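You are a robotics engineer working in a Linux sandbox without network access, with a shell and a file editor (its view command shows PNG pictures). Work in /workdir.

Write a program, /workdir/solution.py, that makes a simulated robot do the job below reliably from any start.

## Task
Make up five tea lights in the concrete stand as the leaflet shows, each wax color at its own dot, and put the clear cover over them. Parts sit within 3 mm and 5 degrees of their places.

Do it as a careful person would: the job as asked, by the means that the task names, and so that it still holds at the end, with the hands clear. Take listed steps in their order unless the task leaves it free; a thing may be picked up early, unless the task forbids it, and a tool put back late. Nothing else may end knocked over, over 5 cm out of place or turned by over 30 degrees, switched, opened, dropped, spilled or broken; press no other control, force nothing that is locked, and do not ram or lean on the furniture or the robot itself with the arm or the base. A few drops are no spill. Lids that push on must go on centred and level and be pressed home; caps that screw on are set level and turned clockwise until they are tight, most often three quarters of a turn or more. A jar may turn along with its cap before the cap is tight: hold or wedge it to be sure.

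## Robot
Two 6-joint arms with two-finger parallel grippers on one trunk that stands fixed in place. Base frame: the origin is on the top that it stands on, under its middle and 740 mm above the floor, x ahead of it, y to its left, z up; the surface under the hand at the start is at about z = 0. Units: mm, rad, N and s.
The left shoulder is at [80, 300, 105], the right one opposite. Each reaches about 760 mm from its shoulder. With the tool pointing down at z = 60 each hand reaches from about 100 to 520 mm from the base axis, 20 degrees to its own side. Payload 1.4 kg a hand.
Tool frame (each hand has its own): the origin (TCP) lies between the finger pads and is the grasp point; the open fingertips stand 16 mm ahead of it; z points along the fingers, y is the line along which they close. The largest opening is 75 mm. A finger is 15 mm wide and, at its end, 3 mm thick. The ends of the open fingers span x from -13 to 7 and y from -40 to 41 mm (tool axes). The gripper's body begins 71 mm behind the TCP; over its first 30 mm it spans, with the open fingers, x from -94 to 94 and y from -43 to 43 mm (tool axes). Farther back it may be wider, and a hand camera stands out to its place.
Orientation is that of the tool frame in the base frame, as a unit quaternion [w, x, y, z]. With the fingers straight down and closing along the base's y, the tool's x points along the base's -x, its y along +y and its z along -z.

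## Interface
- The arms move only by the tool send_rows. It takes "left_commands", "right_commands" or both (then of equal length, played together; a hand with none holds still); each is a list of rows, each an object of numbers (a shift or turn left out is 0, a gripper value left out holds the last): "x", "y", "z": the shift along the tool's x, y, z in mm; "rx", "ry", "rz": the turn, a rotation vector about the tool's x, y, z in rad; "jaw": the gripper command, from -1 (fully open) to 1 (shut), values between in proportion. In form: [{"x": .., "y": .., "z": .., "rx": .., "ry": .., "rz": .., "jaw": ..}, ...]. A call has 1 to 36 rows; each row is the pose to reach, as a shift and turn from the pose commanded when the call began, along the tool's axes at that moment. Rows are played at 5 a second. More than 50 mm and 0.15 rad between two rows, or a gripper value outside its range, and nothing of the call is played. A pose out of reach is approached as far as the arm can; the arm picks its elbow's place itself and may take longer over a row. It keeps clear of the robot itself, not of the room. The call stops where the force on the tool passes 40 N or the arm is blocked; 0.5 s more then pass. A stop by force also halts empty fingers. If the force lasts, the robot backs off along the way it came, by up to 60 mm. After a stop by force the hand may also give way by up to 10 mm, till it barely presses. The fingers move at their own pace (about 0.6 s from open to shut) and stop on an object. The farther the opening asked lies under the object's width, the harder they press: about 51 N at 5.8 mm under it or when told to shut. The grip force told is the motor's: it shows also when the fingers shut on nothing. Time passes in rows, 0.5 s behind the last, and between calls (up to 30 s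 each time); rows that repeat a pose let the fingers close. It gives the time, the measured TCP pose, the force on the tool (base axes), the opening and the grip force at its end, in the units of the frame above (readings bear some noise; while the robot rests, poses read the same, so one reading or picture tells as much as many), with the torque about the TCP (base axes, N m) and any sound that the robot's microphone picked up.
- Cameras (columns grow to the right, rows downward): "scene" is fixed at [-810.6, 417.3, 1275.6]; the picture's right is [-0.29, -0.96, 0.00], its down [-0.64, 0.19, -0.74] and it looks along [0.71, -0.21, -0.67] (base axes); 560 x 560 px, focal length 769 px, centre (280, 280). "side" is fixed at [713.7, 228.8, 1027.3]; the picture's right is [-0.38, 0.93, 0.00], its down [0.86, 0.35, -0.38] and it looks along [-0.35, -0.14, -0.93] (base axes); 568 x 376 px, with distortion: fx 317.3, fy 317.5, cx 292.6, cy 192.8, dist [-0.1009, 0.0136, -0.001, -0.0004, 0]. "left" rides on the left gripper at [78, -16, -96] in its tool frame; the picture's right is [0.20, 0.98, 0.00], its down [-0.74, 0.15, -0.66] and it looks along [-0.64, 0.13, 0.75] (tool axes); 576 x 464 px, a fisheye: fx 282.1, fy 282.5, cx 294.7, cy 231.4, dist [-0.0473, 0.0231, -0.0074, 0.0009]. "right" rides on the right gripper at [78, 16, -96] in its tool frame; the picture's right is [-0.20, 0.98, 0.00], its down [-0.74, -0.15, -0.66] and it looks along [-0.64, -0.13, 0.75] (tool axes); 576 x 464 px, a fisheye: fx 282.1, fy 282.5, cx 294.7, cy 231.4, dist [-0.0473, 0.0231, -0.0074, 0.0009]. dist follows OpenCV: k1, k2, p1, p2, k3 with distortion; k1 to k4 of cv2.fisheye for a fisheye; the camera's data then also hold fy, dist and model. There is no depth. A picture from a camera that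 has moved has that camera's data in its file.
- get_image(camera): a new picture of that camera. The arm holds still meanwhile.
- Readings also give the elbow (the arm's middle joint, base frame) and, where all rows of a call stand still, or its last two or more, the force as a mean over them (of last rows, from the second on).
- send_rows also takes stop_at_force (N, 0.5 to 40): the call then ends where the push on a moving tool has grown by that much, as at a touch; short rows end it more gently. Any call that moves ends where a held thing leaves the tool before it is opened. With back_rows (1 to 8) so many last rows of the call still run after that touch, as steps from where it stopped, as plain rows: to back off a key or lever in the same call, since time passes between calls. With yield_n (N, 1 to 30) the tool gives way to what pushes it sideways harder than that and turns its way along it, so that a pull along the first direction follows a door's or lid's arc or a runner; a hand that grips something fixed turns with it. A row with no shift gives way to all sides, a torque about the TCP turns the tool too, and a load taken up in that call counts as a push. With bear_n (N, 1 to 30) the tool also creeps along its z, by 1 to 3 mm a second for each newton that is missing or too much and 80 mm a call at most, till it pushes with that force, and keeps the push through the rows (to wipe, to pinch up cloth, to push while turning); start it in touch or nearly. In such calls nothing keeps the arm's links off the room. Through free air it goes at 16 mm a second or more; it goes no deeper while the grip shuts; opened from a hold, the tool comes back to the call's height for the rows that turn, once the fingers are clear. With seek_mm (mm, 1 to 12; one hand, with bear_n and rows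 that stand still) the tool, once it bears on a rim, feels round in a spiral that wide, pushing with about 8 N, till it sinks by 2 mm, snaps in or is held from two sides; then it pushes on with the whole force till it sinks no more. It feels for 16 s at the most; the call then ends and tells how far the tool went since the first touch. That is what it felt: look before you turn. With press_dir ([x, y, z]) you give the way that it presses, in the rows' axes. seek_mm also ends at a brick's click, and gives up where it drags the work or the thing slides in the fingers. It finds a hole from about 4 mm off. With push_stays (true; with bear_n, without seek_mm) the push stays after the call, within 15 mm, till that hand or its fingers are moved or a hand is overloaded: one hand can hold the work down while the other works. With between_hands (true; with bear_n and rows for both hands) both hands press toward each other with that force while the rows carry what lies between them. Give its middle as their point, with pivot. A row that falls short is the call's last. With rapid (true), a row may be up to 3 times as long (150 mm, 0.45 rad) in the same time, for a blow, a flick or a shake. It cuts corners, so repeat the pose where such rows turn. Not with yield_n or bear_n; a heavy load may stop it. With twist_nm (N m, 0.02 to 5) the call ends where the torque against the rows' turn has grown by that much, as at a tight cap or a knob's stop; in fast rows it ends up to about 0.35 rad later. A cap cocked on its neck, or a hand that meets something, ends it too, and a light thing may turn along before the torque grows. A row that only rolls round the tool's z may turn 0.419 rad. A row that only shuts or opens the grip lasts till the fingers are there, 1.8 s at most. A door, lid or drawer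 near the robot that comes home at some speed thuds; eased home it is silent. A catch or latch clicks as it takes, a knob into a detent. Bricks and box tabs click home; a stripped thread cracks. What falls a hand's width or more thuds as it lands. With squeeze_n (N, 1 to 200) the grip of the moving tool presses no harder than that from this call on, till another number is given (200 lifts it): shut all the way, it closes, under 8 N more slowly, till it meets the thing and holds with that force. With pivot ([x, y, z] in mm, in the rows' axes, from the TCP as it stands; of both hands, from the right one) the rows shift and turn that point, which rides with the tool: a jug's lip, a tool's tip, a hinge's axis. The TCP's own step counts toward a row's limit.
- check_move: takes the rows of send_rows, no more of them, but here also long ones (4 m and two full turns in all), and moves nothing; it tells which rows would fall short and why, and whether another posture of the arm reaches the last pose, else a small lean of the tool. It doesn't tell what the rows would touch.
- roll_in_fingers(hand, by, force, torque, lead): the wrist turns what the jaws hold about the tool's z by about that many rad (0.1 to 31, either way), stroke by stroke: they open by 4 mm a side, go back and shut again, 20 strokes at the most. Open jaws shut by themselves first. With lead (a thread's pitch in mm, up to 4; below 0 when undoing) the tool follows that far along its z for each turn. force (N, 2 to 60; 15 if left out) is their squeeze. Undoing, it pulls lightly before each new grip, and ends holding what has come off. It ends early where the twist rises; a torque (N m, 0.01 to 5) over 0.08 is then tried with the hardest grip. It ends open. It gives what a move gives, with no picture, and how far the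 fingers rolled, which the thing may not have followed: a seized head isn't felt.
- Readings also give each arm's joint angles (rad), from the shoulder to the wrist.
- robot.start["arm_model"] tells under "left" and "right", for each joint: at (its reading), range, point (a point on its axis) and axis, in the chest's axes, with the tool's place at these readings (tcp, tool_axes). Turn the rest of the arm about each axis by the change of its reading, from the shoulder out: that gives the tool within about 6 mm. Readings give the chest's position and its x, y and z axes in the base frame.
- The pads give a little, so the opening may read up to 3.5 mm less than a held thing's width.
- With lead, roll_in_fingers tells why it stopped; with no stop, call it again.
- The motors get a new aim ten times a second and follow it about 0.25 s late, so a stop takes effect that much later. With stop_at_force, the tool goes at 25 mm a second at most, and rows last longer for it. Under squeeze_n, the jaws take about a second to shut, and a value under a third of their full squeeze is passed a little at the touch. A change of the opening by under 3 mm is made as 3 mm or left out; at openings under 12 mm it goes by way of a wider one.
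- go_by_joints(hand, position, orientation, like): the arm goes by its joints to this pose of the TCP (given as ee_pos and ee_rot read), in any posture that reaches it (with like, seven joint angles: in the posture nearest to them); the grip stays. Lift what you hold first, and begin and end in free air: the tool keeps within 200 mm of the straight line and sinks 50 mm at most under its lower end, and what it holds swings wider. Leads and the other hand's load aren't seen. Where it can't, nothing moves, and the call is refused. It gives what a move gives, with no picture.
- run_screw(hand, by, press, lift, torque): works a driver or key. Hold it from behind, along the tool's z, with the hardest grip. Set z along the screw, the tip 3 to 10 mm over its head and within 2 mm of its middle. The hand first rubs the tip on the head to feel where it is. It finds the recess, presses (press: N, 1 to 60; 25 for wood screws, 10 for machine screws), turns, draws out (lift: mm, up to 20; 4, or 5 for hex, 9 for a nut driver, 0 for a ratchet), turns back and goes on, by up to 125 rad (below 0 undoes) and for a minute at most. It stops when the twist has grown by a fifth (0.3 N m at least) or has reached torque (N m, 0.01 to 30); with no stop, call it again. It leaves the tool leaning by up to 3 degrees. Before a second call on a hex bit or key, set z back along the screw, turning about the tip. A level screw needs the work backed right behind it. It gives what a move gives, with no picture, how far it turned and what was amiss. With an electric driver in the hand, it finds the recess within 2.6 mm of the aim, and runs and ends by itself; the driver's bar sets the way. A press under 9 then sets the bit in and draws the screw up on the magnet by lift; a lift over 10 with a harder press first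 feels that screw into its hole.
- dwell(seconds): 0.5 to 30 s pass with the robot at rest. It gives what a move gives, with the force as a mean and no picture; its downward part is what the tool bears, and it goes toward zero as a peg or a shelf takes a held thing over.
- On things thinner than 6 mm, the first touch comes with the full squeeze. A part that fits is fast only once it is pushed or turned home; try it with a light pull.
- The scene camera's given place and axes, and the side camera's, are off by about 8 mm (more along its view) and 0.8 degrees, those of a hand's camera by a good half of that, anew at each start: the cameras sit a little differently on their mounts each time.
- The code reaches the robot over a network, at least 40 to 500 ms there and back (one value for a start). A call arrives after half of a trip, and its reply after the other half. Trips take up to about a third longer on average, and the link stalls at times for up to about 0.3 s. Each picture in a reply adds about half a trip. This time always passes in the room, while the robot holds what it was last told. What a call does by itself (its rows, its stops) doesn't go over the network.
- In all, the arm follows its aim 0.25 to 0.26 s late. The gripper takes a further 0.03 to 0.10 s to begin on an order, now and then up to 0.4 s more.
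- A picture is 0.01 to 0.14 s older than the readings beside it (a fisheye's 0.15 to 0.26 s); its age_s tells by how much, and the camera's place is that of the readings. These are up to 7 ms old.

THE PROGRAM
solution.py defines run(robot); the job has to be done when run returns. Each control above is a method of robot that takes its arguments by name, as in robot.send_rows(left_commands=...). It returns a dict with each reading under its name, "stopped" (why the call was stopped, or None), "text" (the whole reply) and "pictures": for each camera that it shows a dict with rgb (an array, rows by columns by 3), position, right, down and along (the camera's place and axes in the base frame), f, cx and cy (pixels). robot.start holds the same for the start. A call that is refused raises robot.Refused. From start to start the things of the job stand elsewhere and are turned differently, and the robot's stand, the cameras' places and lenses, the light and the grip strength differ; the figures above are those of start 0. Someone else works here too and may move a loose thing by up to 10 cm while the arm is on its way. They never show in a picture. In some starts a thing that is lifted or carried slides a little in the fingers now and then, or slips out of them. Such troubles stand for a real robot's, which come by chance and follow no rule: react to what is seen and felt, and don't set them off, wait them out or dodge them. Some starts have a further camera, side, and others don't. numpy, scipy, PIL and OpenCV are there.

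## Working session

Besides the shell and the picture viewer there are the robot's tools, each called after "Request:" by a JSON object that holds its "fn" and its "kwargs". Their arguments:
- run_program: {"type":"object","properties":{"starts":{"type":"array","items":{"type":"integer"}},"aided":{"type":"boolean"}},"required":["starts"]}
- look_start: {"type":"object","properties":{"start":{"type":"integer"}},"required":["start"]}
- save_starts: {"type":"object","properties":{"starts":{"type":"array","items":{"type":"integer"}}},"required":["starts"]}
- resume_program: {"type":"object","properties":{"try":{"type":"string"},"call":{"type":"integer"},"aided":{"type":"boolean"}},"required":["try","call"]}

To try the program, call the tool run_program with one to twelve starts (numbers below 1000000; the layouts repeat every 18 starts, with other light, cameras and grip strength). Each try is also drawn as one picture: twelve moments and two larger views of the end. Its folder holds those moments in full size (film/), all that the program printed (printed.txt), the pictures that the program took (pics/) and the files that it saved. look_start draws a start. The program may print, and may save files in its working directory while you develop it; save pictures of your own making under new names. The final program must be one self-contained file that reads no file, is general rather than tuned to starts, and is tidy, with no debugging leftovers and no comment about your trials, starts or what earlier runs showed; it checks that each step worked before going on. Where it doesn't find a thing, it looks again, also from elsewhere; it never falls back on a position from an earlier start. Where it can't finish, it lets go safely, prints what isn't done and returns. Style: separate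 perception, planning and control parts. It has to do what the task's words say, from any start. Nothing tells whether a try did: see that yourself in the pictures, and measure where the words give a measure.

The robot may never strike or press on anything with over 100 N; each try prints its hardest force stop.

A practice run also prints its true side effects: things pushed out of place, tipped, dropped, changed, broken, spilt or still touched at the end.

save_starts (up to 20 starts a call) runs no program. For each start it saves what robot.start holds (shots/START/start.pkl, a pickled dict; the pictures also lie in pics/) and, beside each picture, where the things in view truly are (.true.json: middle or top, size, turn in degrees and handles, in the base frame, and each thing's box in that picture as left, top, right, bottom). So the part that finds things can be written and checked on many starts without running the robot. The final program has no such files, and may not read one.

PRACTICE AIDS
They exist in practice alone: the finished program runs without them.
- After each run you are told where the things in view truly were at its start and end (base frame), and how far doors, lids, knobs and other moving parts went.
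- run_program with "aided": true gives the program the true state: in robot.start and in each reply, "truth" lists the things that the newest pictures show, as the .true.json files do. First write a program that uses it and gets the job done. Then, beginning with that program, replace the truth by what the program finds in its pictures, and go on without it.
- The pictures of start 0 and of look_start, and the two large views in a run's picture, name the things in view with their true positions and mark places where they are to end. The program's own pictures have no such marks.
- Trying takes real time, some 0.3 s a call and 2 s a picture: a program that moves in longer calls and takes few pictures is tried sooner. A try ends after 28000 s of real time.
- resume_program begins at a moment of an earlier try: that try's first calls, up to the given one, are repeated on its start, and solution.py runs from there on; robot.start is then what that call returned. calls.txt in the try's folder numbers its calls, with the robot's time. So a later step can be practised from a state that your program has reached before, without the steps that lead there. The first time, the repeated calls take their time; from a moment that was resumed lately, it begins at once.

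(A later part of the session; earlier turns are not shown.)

```bash
cd /workdir && wc -l src/*.py && ls
```

```text
   320 src/s1_geometry.py
   169 src/s2_pictures.py
   215 src/s3_edges.py
   147 src/s3_find.py
   188 src/s4_estimate.py
   368 src/s5_scene.py
    41 src/s5_sight.py
   186 src/s6_planning.py
   214 src/s6_transfers.py
   144 src/s7_control.py
   314 src/s8_hand.py
   142 src/s9_job.py
  2448 total
ba0.py
ba1.py
bak
base.py
boxpose.py
build.py
calib0.py
crop.py
ds.py
exp
fake.py
fingerfit.py
kin0.py
lay.py
layouts.pkl
leaf0.py
lg.py
mont.py
pics
plotlay.py
rect.py
runs
shots
solution.py
src
start0
tmp
```

```bash
cd /workdir && cat src/s8_hand.py
```

```text
from s7_control import *  # dev
# ======================================================================================
# Control, part 2: one hand's skills, each checked by its camera
# ======================================================================================

TRAVEL_HEIGHT = 50.0  # nothing on the table stands this tall
SQUEEZE = {"cup": 8.0, "wick": 8.0, "wax": 8.0, "cover": 14.0}
HELD_OPENING = {"cup": (1.5, 8.0), "wick": (0.6, 3.5), "wax": (33.0, 37.5), "cover": (54.0, 60.0)}
OFF_CENTRE = {"cup": 2.8, "wick": 5.0, "wax": 2.8}  # the most in a pocket; a wick is still drawn home by its wax

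PART_VIEWS = [(0.0, 0.0, 0.0), (-12.0, -15.0, 8.0), (-12.0, 15.0, 8.0)]  # shifts of the hand: ahead, to its left, up
COVER_VIEWS = [(-175.0, 65.0, 170.0), (-175.0, -65.0, 170.0), (-155.0, 80.0, 150.0), (-155.0, -80.0, 150.0)]  # the camera's places


class Hand:
    """Takes an arm to places, and picks and puts parts with it."""

    def __init__(self, robot, name, scene):
        self.robot, self.name, self.scene = robot, name, scene
        self.arm = Arm(robot, name, scene.estimate)
        self.load = None
        self.parked = False

    @property
    def held(self):
        """The pose of the load's foot in the tool frame."""
        return self.scene.estimate.seat(self.name) @ self.load.seen

    @property
    def foot(self):
        """The pose of the load's foot."""
        return self.arm.tool @ self.held

    def holds(self, kind):
        """Whether the fingers are as far apart as a part of a kind keeps them."""
        least, most = HELD_OPENING[kind]
        return least < self.arm.opening < most

    def carrying(self, pose):
        """The tool pose that has the load's foot at a pose."""
        return pose @ self.held.inverse()

    def space(self, opening=None):
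        load = load_spheres(self.load.kind, self.held) if self.load else None
        return Space(self.scene, self.name, self.arm.opening if opening is None else opening, load)

    # ---- moving

    def go(self, pose, opening=None):
        space = self.space(opening)
        way = route(space, self.arm.tool, leant(space, pose))
        if way is None:
            raise Setback(f"the {self.name} arm has no clear way")
        self.parked = False
        self.arm.travel(way, opening)

    def park(self):
        if not self.parked:
            self.go(rest_pose(self.scene.leaflet, self.name))
            self.parked = True

    def withdraw(self):
        """Draws the fingers back and up, or their load straight up, above all things."""
        space, start = self.space(), self.arm.tool
        height = TRAVEL_HEIGHT + 3.0 - (self.foot.p if self.load else start([0.0, 0.0, FINGERTIP]))[2]
        rises = np.linspace(0.0, height, int(height / 13.0) + 2)[1:] if height > 4.0 else []
        if len(rises):
            self.arm.travel([leant(space, start.shifted(rise * UP) if self.load else backed_off(start, rise)) for rise in rises])

    # ---- looking

    def shoot(self):
        """Takes a picture, and another after a rest if the arm has moved since it was last read."""
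        for _ in range(3):
            picture = self.robot.get_image(camera=self.name)["pictures"][self.name]
            if norm((self.arm.reading @ self.scene.estimate.mounts[self.name]).p - picture["position"]) < 2.6:
                break
            print("swinging")  # dev
            self.arm.grip(None, rows=4)
        return self.scene.shot(self.name, picture, self.arm.opening)

    def look(self):
        """Takes a picture into the map. Returns the things that it shows at their places."""
        if self.load and not self.holds(self.load.kind):
            raise Setback(f"the {self.load.kind} isn't in the fingers")
        shot = self.shoot()
        if self.load:
            self.load.follow(shot.view, self.scene.estimate.seat(self.name))
            self.load.hide(shot.view)
        return {thing for thing, verdict in self.scene.observe(shot).items() if verdict == FOUND}

    def sight(self, thing, trust=False):
        """Looks for a thing at its place; the stand may also show by the parts in it. With `trust`, a poor view will do."""
        marks = {thing, *(part for part in self.scene.seated if not part.faint)} if thing.kind == "stand" else {thing}
        hold = self.load and self.load.seen
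        if not (marks & self.look() or marks & self.look() or trust):
            thing.misses = GONE
        if thing.misses >= GONE:
            raise Setback(f"the {thing.kind} isn't seen where it was")
        if self.load and self.load.seen is not hold:
            raise Setback(f"the {self.load.kind} has slid in the fingers")

    def line_up(self, thing, goal, within, sideways=True):
        """Corrects the hand till its camera shows it at goal(), a pose that goes by the thing."""
        for attempt in range(5):
            if not self.arm.glide(leant(self.space(), goal()), sideways or attempt > 0):
                raise Setback(f"the {self.name} hand met something on its way down")
            self.sight(thing, trust=thing.kind != "stand")
            if norm((self.arm.tool.p - goal().p) * [1.0, 1.0, 0.6]) < within * (1.0 + 0.2 * attempt):
                return

    # ---- picking

    def approach(self, thing, hold):
        """Brings the open fingers round a part on the table, or in the stand."""
        mark = thing.stand or thing
        tips = hold([0.0, 0.0, FINGERTIP])[2] - abs(hold.R[2, 1]) * OPEN_FOR[thing.kind] / 2

        def above(distance):
            return backed_off(hold.shifted(thing.place), distance)

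        self.go(above(TRAVEL_HEIGHT - tips), OPEN_FOR[thing.kind])
        self.sight(mark, trust=len(thing.tried) > 2)
        self.line_up(mark, lambda: above(HEIGHT[thing.kind] + 5.0 - tips), 2.0)
        self.line_up(mark, lambda: above(0.0), 1.2, sideways=False)

    def close_on(self, kind):
        """Shuts the fingers on a part. Returns whether they hold it; if not, they open again."""
        self.arm.grip(0.0, SQUEEZE[kind], rows=6)
        if not self.holds(kind):
            self.arm.grip(OPEN_FOR[kind])
        return self.holds(kind)

    def grasp(self, thing):
        if not self.close_on(thing.kind):
            thing.misses = GONE
            raise Setback(f"the fingers didn't close on the {thing.kind}")

    def take_up(self, thing, pose):
        self.scene.take(thing)
        self.load = Load(thing.kind, self.scene.estimate.camera(self.name).pose.inverse() @ pose)
        self.withdraw()
        self.look()

    def pick(self, thing, hold):
        """Takes a round part from the table and lifts it."""
        if abs(hold.R[2, 1]) > 0.1:
            return self.pick_far(thing, hold)
        self.approach(thing, hold)
        self.grasp(thing)
        self.scene.estimate.loosen(thing, 2.0)
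        self.sight(thing, trust=True)
        self.take_up(thing, on_table(*thing.place[:2]))

    def pick_far(self, cup, hold):
        """Tips a cup toward the robot with one finger on its rim, till its wall lies between the pads, and lifts it."""
        self.approach(cup, hold)
        start, pull = hold.shifted(cup.place), tipping_pull(hold)
        self.scene.estimate.loosen(cup, 6.0)
        self.arm.travel([start.shifted(share * pull - TIPPING_DIP * UP) for share in (0.0, 1.0)], pace=0.04)
        self.grasp(cup)
        foot = [-2.0, np.sign(hold.R[2, 1]) * WALL, FINGERTIP - 7.0 + HEIGHT["cup"]]
        self.take_up(cup, self.arm.tool @ Pose(foot, tool_axes(0.0)))
        self.load.seen = self.load.fit(self.shoot().view, self.scene.estimate.seat(self.name), 6.0, 4.0).pose

    def measure_cover(self, cover, yaw):
        """Looks at the cover from beyond its corners, where its edges show, facing along it at a yaw."""
        self.scene.estimate.loosen(cover, 2.0)
        sightings, axes = 0, tool_axes(yaw)
        for eye in COVER_VIEWS:
            with suppress(Setback):
                self.go(Pose(cover.place + turn(2, yaw) @ eye - axes @ self.scene.estimate.seat(self.name).p, axes), FULL_OPENING)
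                self.arm.glide(self.arm.tool)
                sightings += cover in self.look()
            if sightings == 2 or cover.misses >= GONE:
                break
        if not sightings or cover.misses >= GONE:
            cover.misses = GONE
            raise Setback("the cover isn't seen where it was")

    def pick_cover(self, cover, hold):
        """Takes the cover by its long walls and lifts it."""
        relative = on_table(0.0, 0.0, -cover.pose.yaw) @ hold
        self.measure_cover(cover, facing(hold))
        self.go(cover.pose @ Pose(30.0 * UP) @ relative)
        self.arm.glide(leant(self.space(), cover.pose @ Pose(24.0 * UP) @ relative))
        self.look()
        if not self.arm.glide(cover.pose @ relative):
            raise Setback(f"the {self.name} hand met something on its way down")
        self.grasp(cover)
        tool = self.arm.tool
        middle = cover.place + tool.R[:, 1] * ((at_height(tool.p, 0.0) - cover.place) @ tool.R[:, 1])
        self.take_up(cover, on_table(*middle[:2], cover.pose.yaw + wrap(facing(tool) - cover.pose.yaw, np.pi)))

    # ---- putting

    def release(self, opening):
        self.arm.grip(opening)
        self.load = None

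    def put_down(self, pose):
        """Stands the load on the table."""
        thing = self.scene.carried
        self.go(self.carrying(pose.shifted(TRAVEL_HEIGHT * UP)))
        self.look()
        if self.scene.room(pose.p) < RADIUS.get(thing.kind, OUTLINE[1]):
            raise Setback(f"the spot for the {thing.kind} is taken")
        self.arm.glide(self.carrying(pose.shifted(8.0 * UP)))
        self.arm.glide(self.carrying(pose.shifted(0.5 * UP)), sideways=False)
        self.release(OPEN_FOR[thing.kind])
        self.scene.put(pose)
        self.withdraw()
        self.look()

    def lowest(self):
        """How low the load's foot is taken in the stand. Fingers round a wax blank don't fit into its cup."""
        kind, tips = self.load.kind, self.arm.tool(FINGER)[:, 2].min() - self.foot.p[2]
        return max(RELEASE_HEIGHT[kind], FLOOR + HEIGHT["cup"] + 2.0 - tips if kind == "wax" else 0.0)

    def put_in(self, pocket, yaw):
        """Lowers a round load into a pocket of the stand."""
        scene, kind, stand = self.scene, self.load.kind, self.scene.one("stand")

        def over(height):
            return self.carrying(Pose(scene.pocket(pocket) + height * UP, turn(2, yaw)))

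        self.go(over(CARRY_HEIGHT[kind]))
        self.sight(stand)
        self.line_up(stand, lambda: over(AIM_HEIGHT[kind]), 0.8)
        self.line_up(stand, lambda: over(self.lowest()), 0.7 if kind == "wick" else 2.0, sideways=False)

    def put_cover(self, yaw):
        """Hooks one corner of the cover over the stand's block, draws it snug and lets the cover down level."""
        stand, spare = self.scene.one("stand"), 1.0 + 2.0 * self.load.attempts

        def over(height, along=0.0, across=0.0, tilt=0.0):
            frame = on_table(*stand.place[:2], yaw + wrap(stand.pose.yaw - yaw, np.pi))
            return self.carrying(frame @ Pose((along, across, height), turn(0, -tilt)))

        self.go(over(CARRY_HEIGHT["cover"]))
        self.sight(stand)
        self.line_up(stand, lambda: over(CARRY_HEIGHT["cover"] - 4.0), 1.5)
        self.line_up(stand, lambda: over(AIM_HEIGHT["cover"], 2.5, 2.5, 0.07), 1.0)
        self.arm.push(over(13.0, spare, 3.0, 0.07), sideways=False)
        self.arm.push(over(12.5, -spare - 1.5, -3.0, 0.07))
        self.look()
        self.arm.push(over(LEDGE - 1.5, -spare, -2.0))
        self.look()
        if self.foot.p[2] > LEDGE + 3.0:
            raise Setback("the cover doesn't go right down")

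    def dropped_into(self, pocket):
        """Whether the load has left the fingers right over a pocket."""
        self.arm.grip(None)
        over = self.scene.one("stand") and norm((self.foot.p - self.scene.middle(pocket))[:2]) < 12.0
        return over and not self.holds(self.load.kind)

    def sees_seated(self, part, pocket):
        """Whether the camera shows a round part seated in its pocket, from above it or from either side behind."""
        start = self.arm.tool
        for shift in PART_VIEWS:
            if any(shift):
                with suppress(Setback):
                    self.go(start.shifted(turn(2, facing(start)) @ shift), FULL_OPENING)
                    self.arm.glide(self.arm.tool)
            seen = part in self.look() and self.scene.one("stand")
            if seen and norm((part.place - self.scene.middle(pocket))[:2]) < OFF_CENTRE[part.kind]:
                return True
        return False

    def feels_seated(self, cover):
        """Whether the fingertips meet the cover's top at the height that it has when it is right down."""
        axes, tip, top = self.arm.tool.R, np.array([-1.0, 0.0, FINGERTIP]), LEDGE + HEIGHT["cover"]

        def tips_at(height):
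            return leant(self.space(), Pose(at_height(cover.place, height) - axes @ tip, axes))

        self.go(tips_at(top + 20.0))
        self.arm.grip(30.0)
        self.arm.glide(tips_at(top + 14.0))
        self.look()
        self.arm.push(tips_at(top - 5.0), sideways=False)
        felt = self.arm.tool(tip)[2]
        self.arm.travel([tips_at(top + 20.0)])
        print(f"felt {felt:.1f}")  # dev
        return abs(felt - top) < 3.0

    def leave(self, pocket, may_retake):
        """Lets go of the load in its place. Returns whether it sits well; if not, it may be taken out again."""
        load, thing = self.load, self.scene.carried
        hold = self.arm.tool.shifted((self.lowest() + 1.0 - SEAT_HEIGHT[load.kind]) * UP - self.foot.p)
        self.release(RELEASE_TO[load.kind])
        part = self.scene.seat(pocket)
        self.withdraw()
        if self.feels_seated(part) if pocket == ON_TOP else self.sees_seated(part, pocket):
            return True
        print(f"The {part.kind} doesn't seem to sit well in its place.")
        if may_retake:
            self.approach(part, hold)
            if self.close_on(part.kind) or part.misses >= GONE:
                self.load = load
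                self.scene.unseat(pocket, thing)
            self.withdraw()
        return False

    def recover(self):
        """After a setback: lets go of what hasn't been lifted, gives up a load that is lost, and gets clear."""
        self.arm.grip(None)
        if self.load and not self.holds(self.load.kind):
            self.scene.lose(self.foot)
            self.load = None
        elif not self.load and self.arm.gripping:
            self.arm.grip(min(self.arm.opening + 12.0, FULL_OPENING))
        self.withdraw()
```

```bash
cd /workdir && cat src/s9_job.py src/s7_control.py
```

```text
from s8_hand import *  # dev
# ======================================================================================
# The job
# ======================================================================================

PATIENCE = 12  # setbacks that each stage of the job may have
RETAKES = 2  # how often a part that sits badly is taken out of the stand again


class Job:
    def __init__(self, robot):
        start = robot.start
        estimate = Estimate({hand: read_pose(start, hand) for hand in HANDS},
                            {hand: Camera(start["pictures"][hand]) for hand in HANDS})
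        self.scene = Scene(start, estimate)
        self.hands = {hand: Hand(robot, hand, self.scene) for hand in HANDS}
        self.tries = Counter()
        self.unsure = set()  # kinds and pockets of the parts that were left in the stand but not seen to sit well

    def hand(self, name):
        """A hand to work with, with the other one out of its way."""
        self.hands[other(name)].park()
        return self.hands[name]

    def survey(self, interest, count):
        """Looks over the cells of interest with the cameras of the hands."""
        shots = []
        for name, poses in viewpoints(self.scene, HANDS, interest * self.scene.table, count).items():
            for pose in poses:
                hand = self.hands[name]
                try:
                    self.hand(name).go(pose, None if hand.load else FULL_OPENING)
                except Setback:
                    continue
                shots.append(hand.shoot())
                if hand.load:
                    hand.load.hide(shots[-1].view)
        self.scene.survey(shots)

    def find(self, kinds):
        """Searches for what the map lacks of some kinds: where it was missed, then all over the table."""
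        scene = self.scene
        for near, count in ((140.0, 4), (200.0, 6), (None, 22), (None, 12), (None, 12)):
            lacking = [kind for kind in kinds if scene.lacking(kind) > 0]
            missed = [thing for thing in scene.things if thing.kind in lacking and thing.misses >= GONE]
            if lacking and near is None:
                self.survey(0.4**scene.looks, count)
            elif missed:
                self.survey(np.any([norm(CELLS - thing.place) < near for thing in missed], 0) * 1.0, count)

    def fetch(self, kind):
        """Picks up the next part of a kind. Returns the hand, and the spot where it has to change its hold."""
        scene = self.scene
        self.find(["stand", kind])
        stand = scene.one("stand")
        choices = [(thing, pocket) for thing in scene.of_kind(kind) if stand for pocket in scene.pockets_for(thing)]
        if not choices:
            raise Setback(f"the next {kind} or its place isn't found")
        thing, pocket = min(choices, key=lambda choice: (self.tries[choice[0]] // 2, norm(choice[0].place - stand.place)))
        self.tries[thing] += 1
        transfer = plan_cover(scene, thing) if kind == "cover" else plan_transfer(scene, thing, pocket)
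        if transfer is None:
            self.survey((norm(CELLS - thing.place) < 80.0) * 1.0, 2)
            raise Setback(f"a {kind} is out of reach")
        hand = self.hand(transfer.hand)
        thing.tried.append((transfer.hand, transfer.hold))
        (hand.pick_cover if kind == "cover" else hand.pick)(thing, transfer.hold)
        return hand, transfer.spot

    def deliver(self, hand):
        """Puts a hand's load in its place. It stays in the hand if it can't get there or doesn't sit well."""
        scene, kind = self.scene, hand.load.kind
        hand.load.attempts += 1
        self.find(["stand"])
        for pocket in scene.pockets_for(scene.carried) if scene.one("stand") else []:
            yaw = plan_put(scene, hand.name, hand.held.inverse(), pocket)
            if yaw is not None:
                self.hand(hand.name)
                try:
                    hand.put_cover(yaw) if pocket == ON_TOP else hand.put_in(pocket, yaw)
                except Setback:
                    if not hand.dropped_into(pocket):
                        raise
                    print(f"The {kind} has slipped out over its place.")
                self.tries[kind, pocket] += 1
                self.unsure.add((kind, pocket))
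                if hand.leave(pocket, self.tries[kind, pocket] <= RETAKES) or hand.load:
                    self.unsure.remove((kind, pocket))
                return

    def set_down(self, hand, spot=None):
        self.hand(hand.name).put_down(plan_set_down(self.scene, hand.name, hand.held.inverse(), spot))

    def advance(self, kind):
        """Moves one part of a kind on: into its place, or to where it can be taken better."""
        hand, spot = next((hand for hand in self.hands.values() if hand.load), None), None
        if hand is None:
            hand, spot = self.fetch(kind)
        if spot is None and hand.load.attempts < 3:
            self.deliver(hand)
        if hand.load:
            self.set_down(hand, spot)

    def persist(self, step, done, patience):
        """Repeats a step till something is done, recovering from setbacks. Returns whether it got done."""
        setbacks, upset = 0, False
        for _ in range(4 * patience):
            try:
                for hand in self.hands.values() if upset else ():
                    hand.recover()
                upset = False
                if done() or setbacks > patience:
                    break
                step()
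            except Setback as setback:
                print(f"Setback: {setback}.")
                setbacks, upset = setbacks + 1, True
        return done()

    def clear_hands(self):
        for hand in sorted(self.hands.values(), key=lambda hand: (not hand.load, hand.parked)):
            if hand.load:
                self.set_down(hand)
            hand.park()

    def run(self):
        scene = self.scene
        self.find(list(HEIGHT))
        for kind in (*LAYERS, "cover"):
            if not self.persist(lambda: self.advance(kind), lambda: not scene.pockets_without(kind), PATIENCE):
                break
        if not self.persist(self.clear_hands, lambda: all(hand.parked and not hand.load for hand in self.hands.values()), 3):
            print("Not done: the hands aren't back at rest.")
        for kind in (*LAYERS, "cover"):
            if scene.pockets_without(kind):
                print(f"Not done: {len(scene.pockets_without(kind))} x {kind} isn't in place.")
        for kind, pocket in self.unsure:
            print(f"Not confirmed: the {kind} at place {pocket} of the stand.")


def run(robot):
    Job(robot).run()
from s6_transfers import *  # dev
# ======================================================================================
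# Control, part 1: one arm's moves and grip
# ======================================================================================

# Friction leaves each joint up to 0.01 rad off its aim. A small shake that dies away lets it slip home.
SHAKE = np.array([0.008, 0.014, 0.0, 0.0, 0.012, 0.01])
FADE = np.r_[np.arange(1.3, 0.15, -0.1) * np.tile([1.0, -1.0], 6), 0.0]
SETTLING = np.array([0.5, 0.5, 0.5, 0.003, 0.003, 0.003])  # how near its aim the TCP then comes to rest
SAGGING = np.array([0.3, 0.3, 1.2, 0.002, 0.002, 0.002])  # by how much that rest may differ in another posture
PACE = np.array([45.0, 45.0, 45.0, 0.14, 0.14, 0.14, 0.15, 0.2])  # the most in a row, for the TCP, the shoulder and the elbow
EASING = 0.16  # the share of that pace which is gained or lost in a row
MOST_ROWS = 36


class Setback(Exception):
    """A step didn't work."""


def read_pose(reply, hand):
    w, x, y, z = reply[hand + "_ee_rot"]
    return Pose(reply[hand + "_ee_pos"], Rotation.from_quat([x, y, z, w]).as_matrix())


def shake_at(hand, q, sideways):
    """Amplitudes of the shake; those of shoulder, elbow and wrist pitch leave the TCP in its place."""
    origins, _ = link_frames(hand, q)
    levers = (origins[-1] - np.array(origins[:3])) @ turn(2, q[0])
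    still = np.cross(levers[:, 0], levers[:, 2])
    amplitudes = SHAKE * sideways
    amplitudes[1:4] = np.clip(SHAKE[1] * still / still[0], -0.035, 0.035)
    return amplitudes


def paced(hand, way, top):
    """Rows along a way that ease off at its ends and corners, so that the soft joints don't swing."""
    way = [pose.nudged(k / 8 * pose.step_to(then)) for pose, then in itertools.pairwise(way) for k in range(8)] + way[-1:]
    steps = np.array([pose.step_to(then) for pose, then in itertools.pairwise(way)])
    efforts = np.c_[steps, np.diff(inverse(hand, batch(way))[:, 1:3], axis=0)] / PACE
    marks = np.r_[0.0, np.cumsum(norm(efforts) + 1e-6)]
    limits = np.r_[0.0, EASING / (norm(np.diff(unit(efforts), axis=0)) + 1e-6), 0.0]
    fine = np.linspace(0.0, marks[-1], 2001)
    speeds = np.minimum(np.sqrt(limits**2 + 2 * EASING * np.abs(fine[1::2, None] - marks)).min(1), top)
    times = np.r_[0.0, np.cumsum(fine[2] / speeds)]
    reached = np.interp(np.linspace(0.0, times[-1], int(times[-1]) + 2)[1:-1], times, fine[::2])
    places = np.interp(reached, marks, np.arange(len(way)))
    return [way[int(place)].nudged(place % 1.0 * steps[int(place)]) for place in places] + [way[-1]] * 2


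class Arm:
    """Moves one hand to true poses, through the estimate of its errors."""

    def __init__(self, robot, hand, estimate):
        self.robot, self.hand, self.estimate = robot, hand, estimate
        self.reply = robot.start
        self.aim, self.doubt = self.reading, (8.0 * SETTLING) ** 2  # the pose last commanded, and its variances

    @property
    def reading(self):
        return read_pose(self.reply, self.hand)

    @property
    def tool(self):
        return self.estimate.tool(self.hand)

    @property
    def opening(self):
        return max(self.reply[self.hand + "_opening"], 0.0)

    @property
    def gripping(self):
        return self.reply[self.hand + "_gripper_force"] > 3.0

    @property
    def looseness(self):
        """How many times less exactly the arm keeps its height at its present reach than near its base."""
        return 1.0 + max(bearing(self.hand, self.reading.p)[1] - 330.0, 0.0) / 80.0

    def play(self, aims, opening=None, **options):
        """Sends poses, in the readings' terms, as rows. Returns why the call was stopped, if it was."""
        for first in range(0, len(aims), MOST_ROWS):
            rows = []
            for aim in aims[first:first + MOST_ROWS]:
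                step = self.aim.inverse() @ aim
                rows.append(dict(zip(("x", "y", "z", "rx", "ry", "rz"), np.r_[step.p, to_rotvec(step.R)].tolist())))
                if opening is not None:
                    rows[-1]["jaw"] = float(1.0 - 2.0 * opening / FULL_OPENING)
            try:
                self.reply = self.robot.send_rows(**{self.hand + "_commands": rows}, **options)
            except self.robot.Refused as refusal:
                return f"refused: {refusal}"
            self.estimate.follow(self.hand, self.reading)
            if self.reply["stopped"]:
                self.aim, self.doubt = self.reading, (8.0 * SETTLING) ** 2
                return self.reply["stopped"]
            self.aim = aim
        return None

    def move(self, aims, opening=None):
        """Plays rows. If the arm falls short of the last one, its aim is taken back so that it doesn't press."""
        stopped = self.play(aims, opening)
        lag = self.reading.step_to(self.aim)
        if norm(lag[:3] / [1.0, 1.0, np.sqrt(self.looseness)]) > 14.0 or norm(lag[3:]) > 0.12:
            self.play(paced(self.hand, [self.aim, self.reading], 1.0))
            stopped = stopped or "it fell short"
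        if stopped:
            raise Setback(f"the {self.hand} arm was stopped on its way ({stopped})")

    def travel(self, poses, opening=None, pace=1.0):
        """Follows a route through free air, with a halt halfway if it is too long for one call."""
        aims = paced(self.hand, [self.aim] + [self.estimate.reading_for(self.hand, pose) for pose in poses], pace)
        if len(aims) > MOST_ROWS and len(poses) > 1:
            self.travel(poses[:len(poses) // 2], opening, pace)
            self.travel(poses[len(poses) // 2:], opening, pace)
        else:
            self.move(aims, opening)
            self.doubt = np.minimum(self.doubt + SAGGING**2, np.maximum(self.doubt, (2.0 * SAGGING) ** 2))

    def push(self, pose, sideways=True):
        """Aims straight at a pose near by, shaking the joints free of their friction. Returns the step asked for."""
        goal = self.estimate.reading_for(self.hand, pose)
        change = self.aim.step_to(goal)
        count = int(max(norm(change[:3]) / 10.0, norm(change[3:]) / 0.05)) + 1
        way = [self.aim.nudged(change * (k + 1) / count) for k in range(count)]
        lead, way = way[:-3], way[-3:] + [goal] * len(FADE)
        amplitudes = shake_at(self.hand, inverse(self.hand, goal), sideways)
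        self.move(lead + [forward(self.hand, inverse(self.hand, aim) + share * amplitudes) for aim, share in zip(way, FADE)])
        self.estimate.shake(self.hand, sideways)
        return change

    def glide(self, pose, sideways=True):
        """Moves exactly to a pose near by. Returns whether it got there, rather than being held up from below."""
        change = self.push(pose, sideways)
        miss = self.aim.step_to(self.reading)
        scatter = SETTLING * [1.0, 1.0, self.looseness, 1.0, 1.0, 1.0]
        if change[2] < -3.0 and miss[2] > 1.5 + 3.0 * np.sqrt(self.doubt[2] + scatter[2] ** 2):
            return False
        gain = self.doubt / (self.doubt + (scatter * (1.0 if sideways else 2.0)) ** 2)
        self.aim, self.doubt = self.aim.nudged(gain * miss), (1.0 - gain) * self.doubt + (0.25 * SETTLING) ** 2
        return True

    def grip(self, opening, squeeze=200.0, rows=2):
        """Sets the opening, or with None only reads it."""
        self.play([self.aim] * rows, opening, **({} if opening is None else {"squeeze_n": squeeze}))
```

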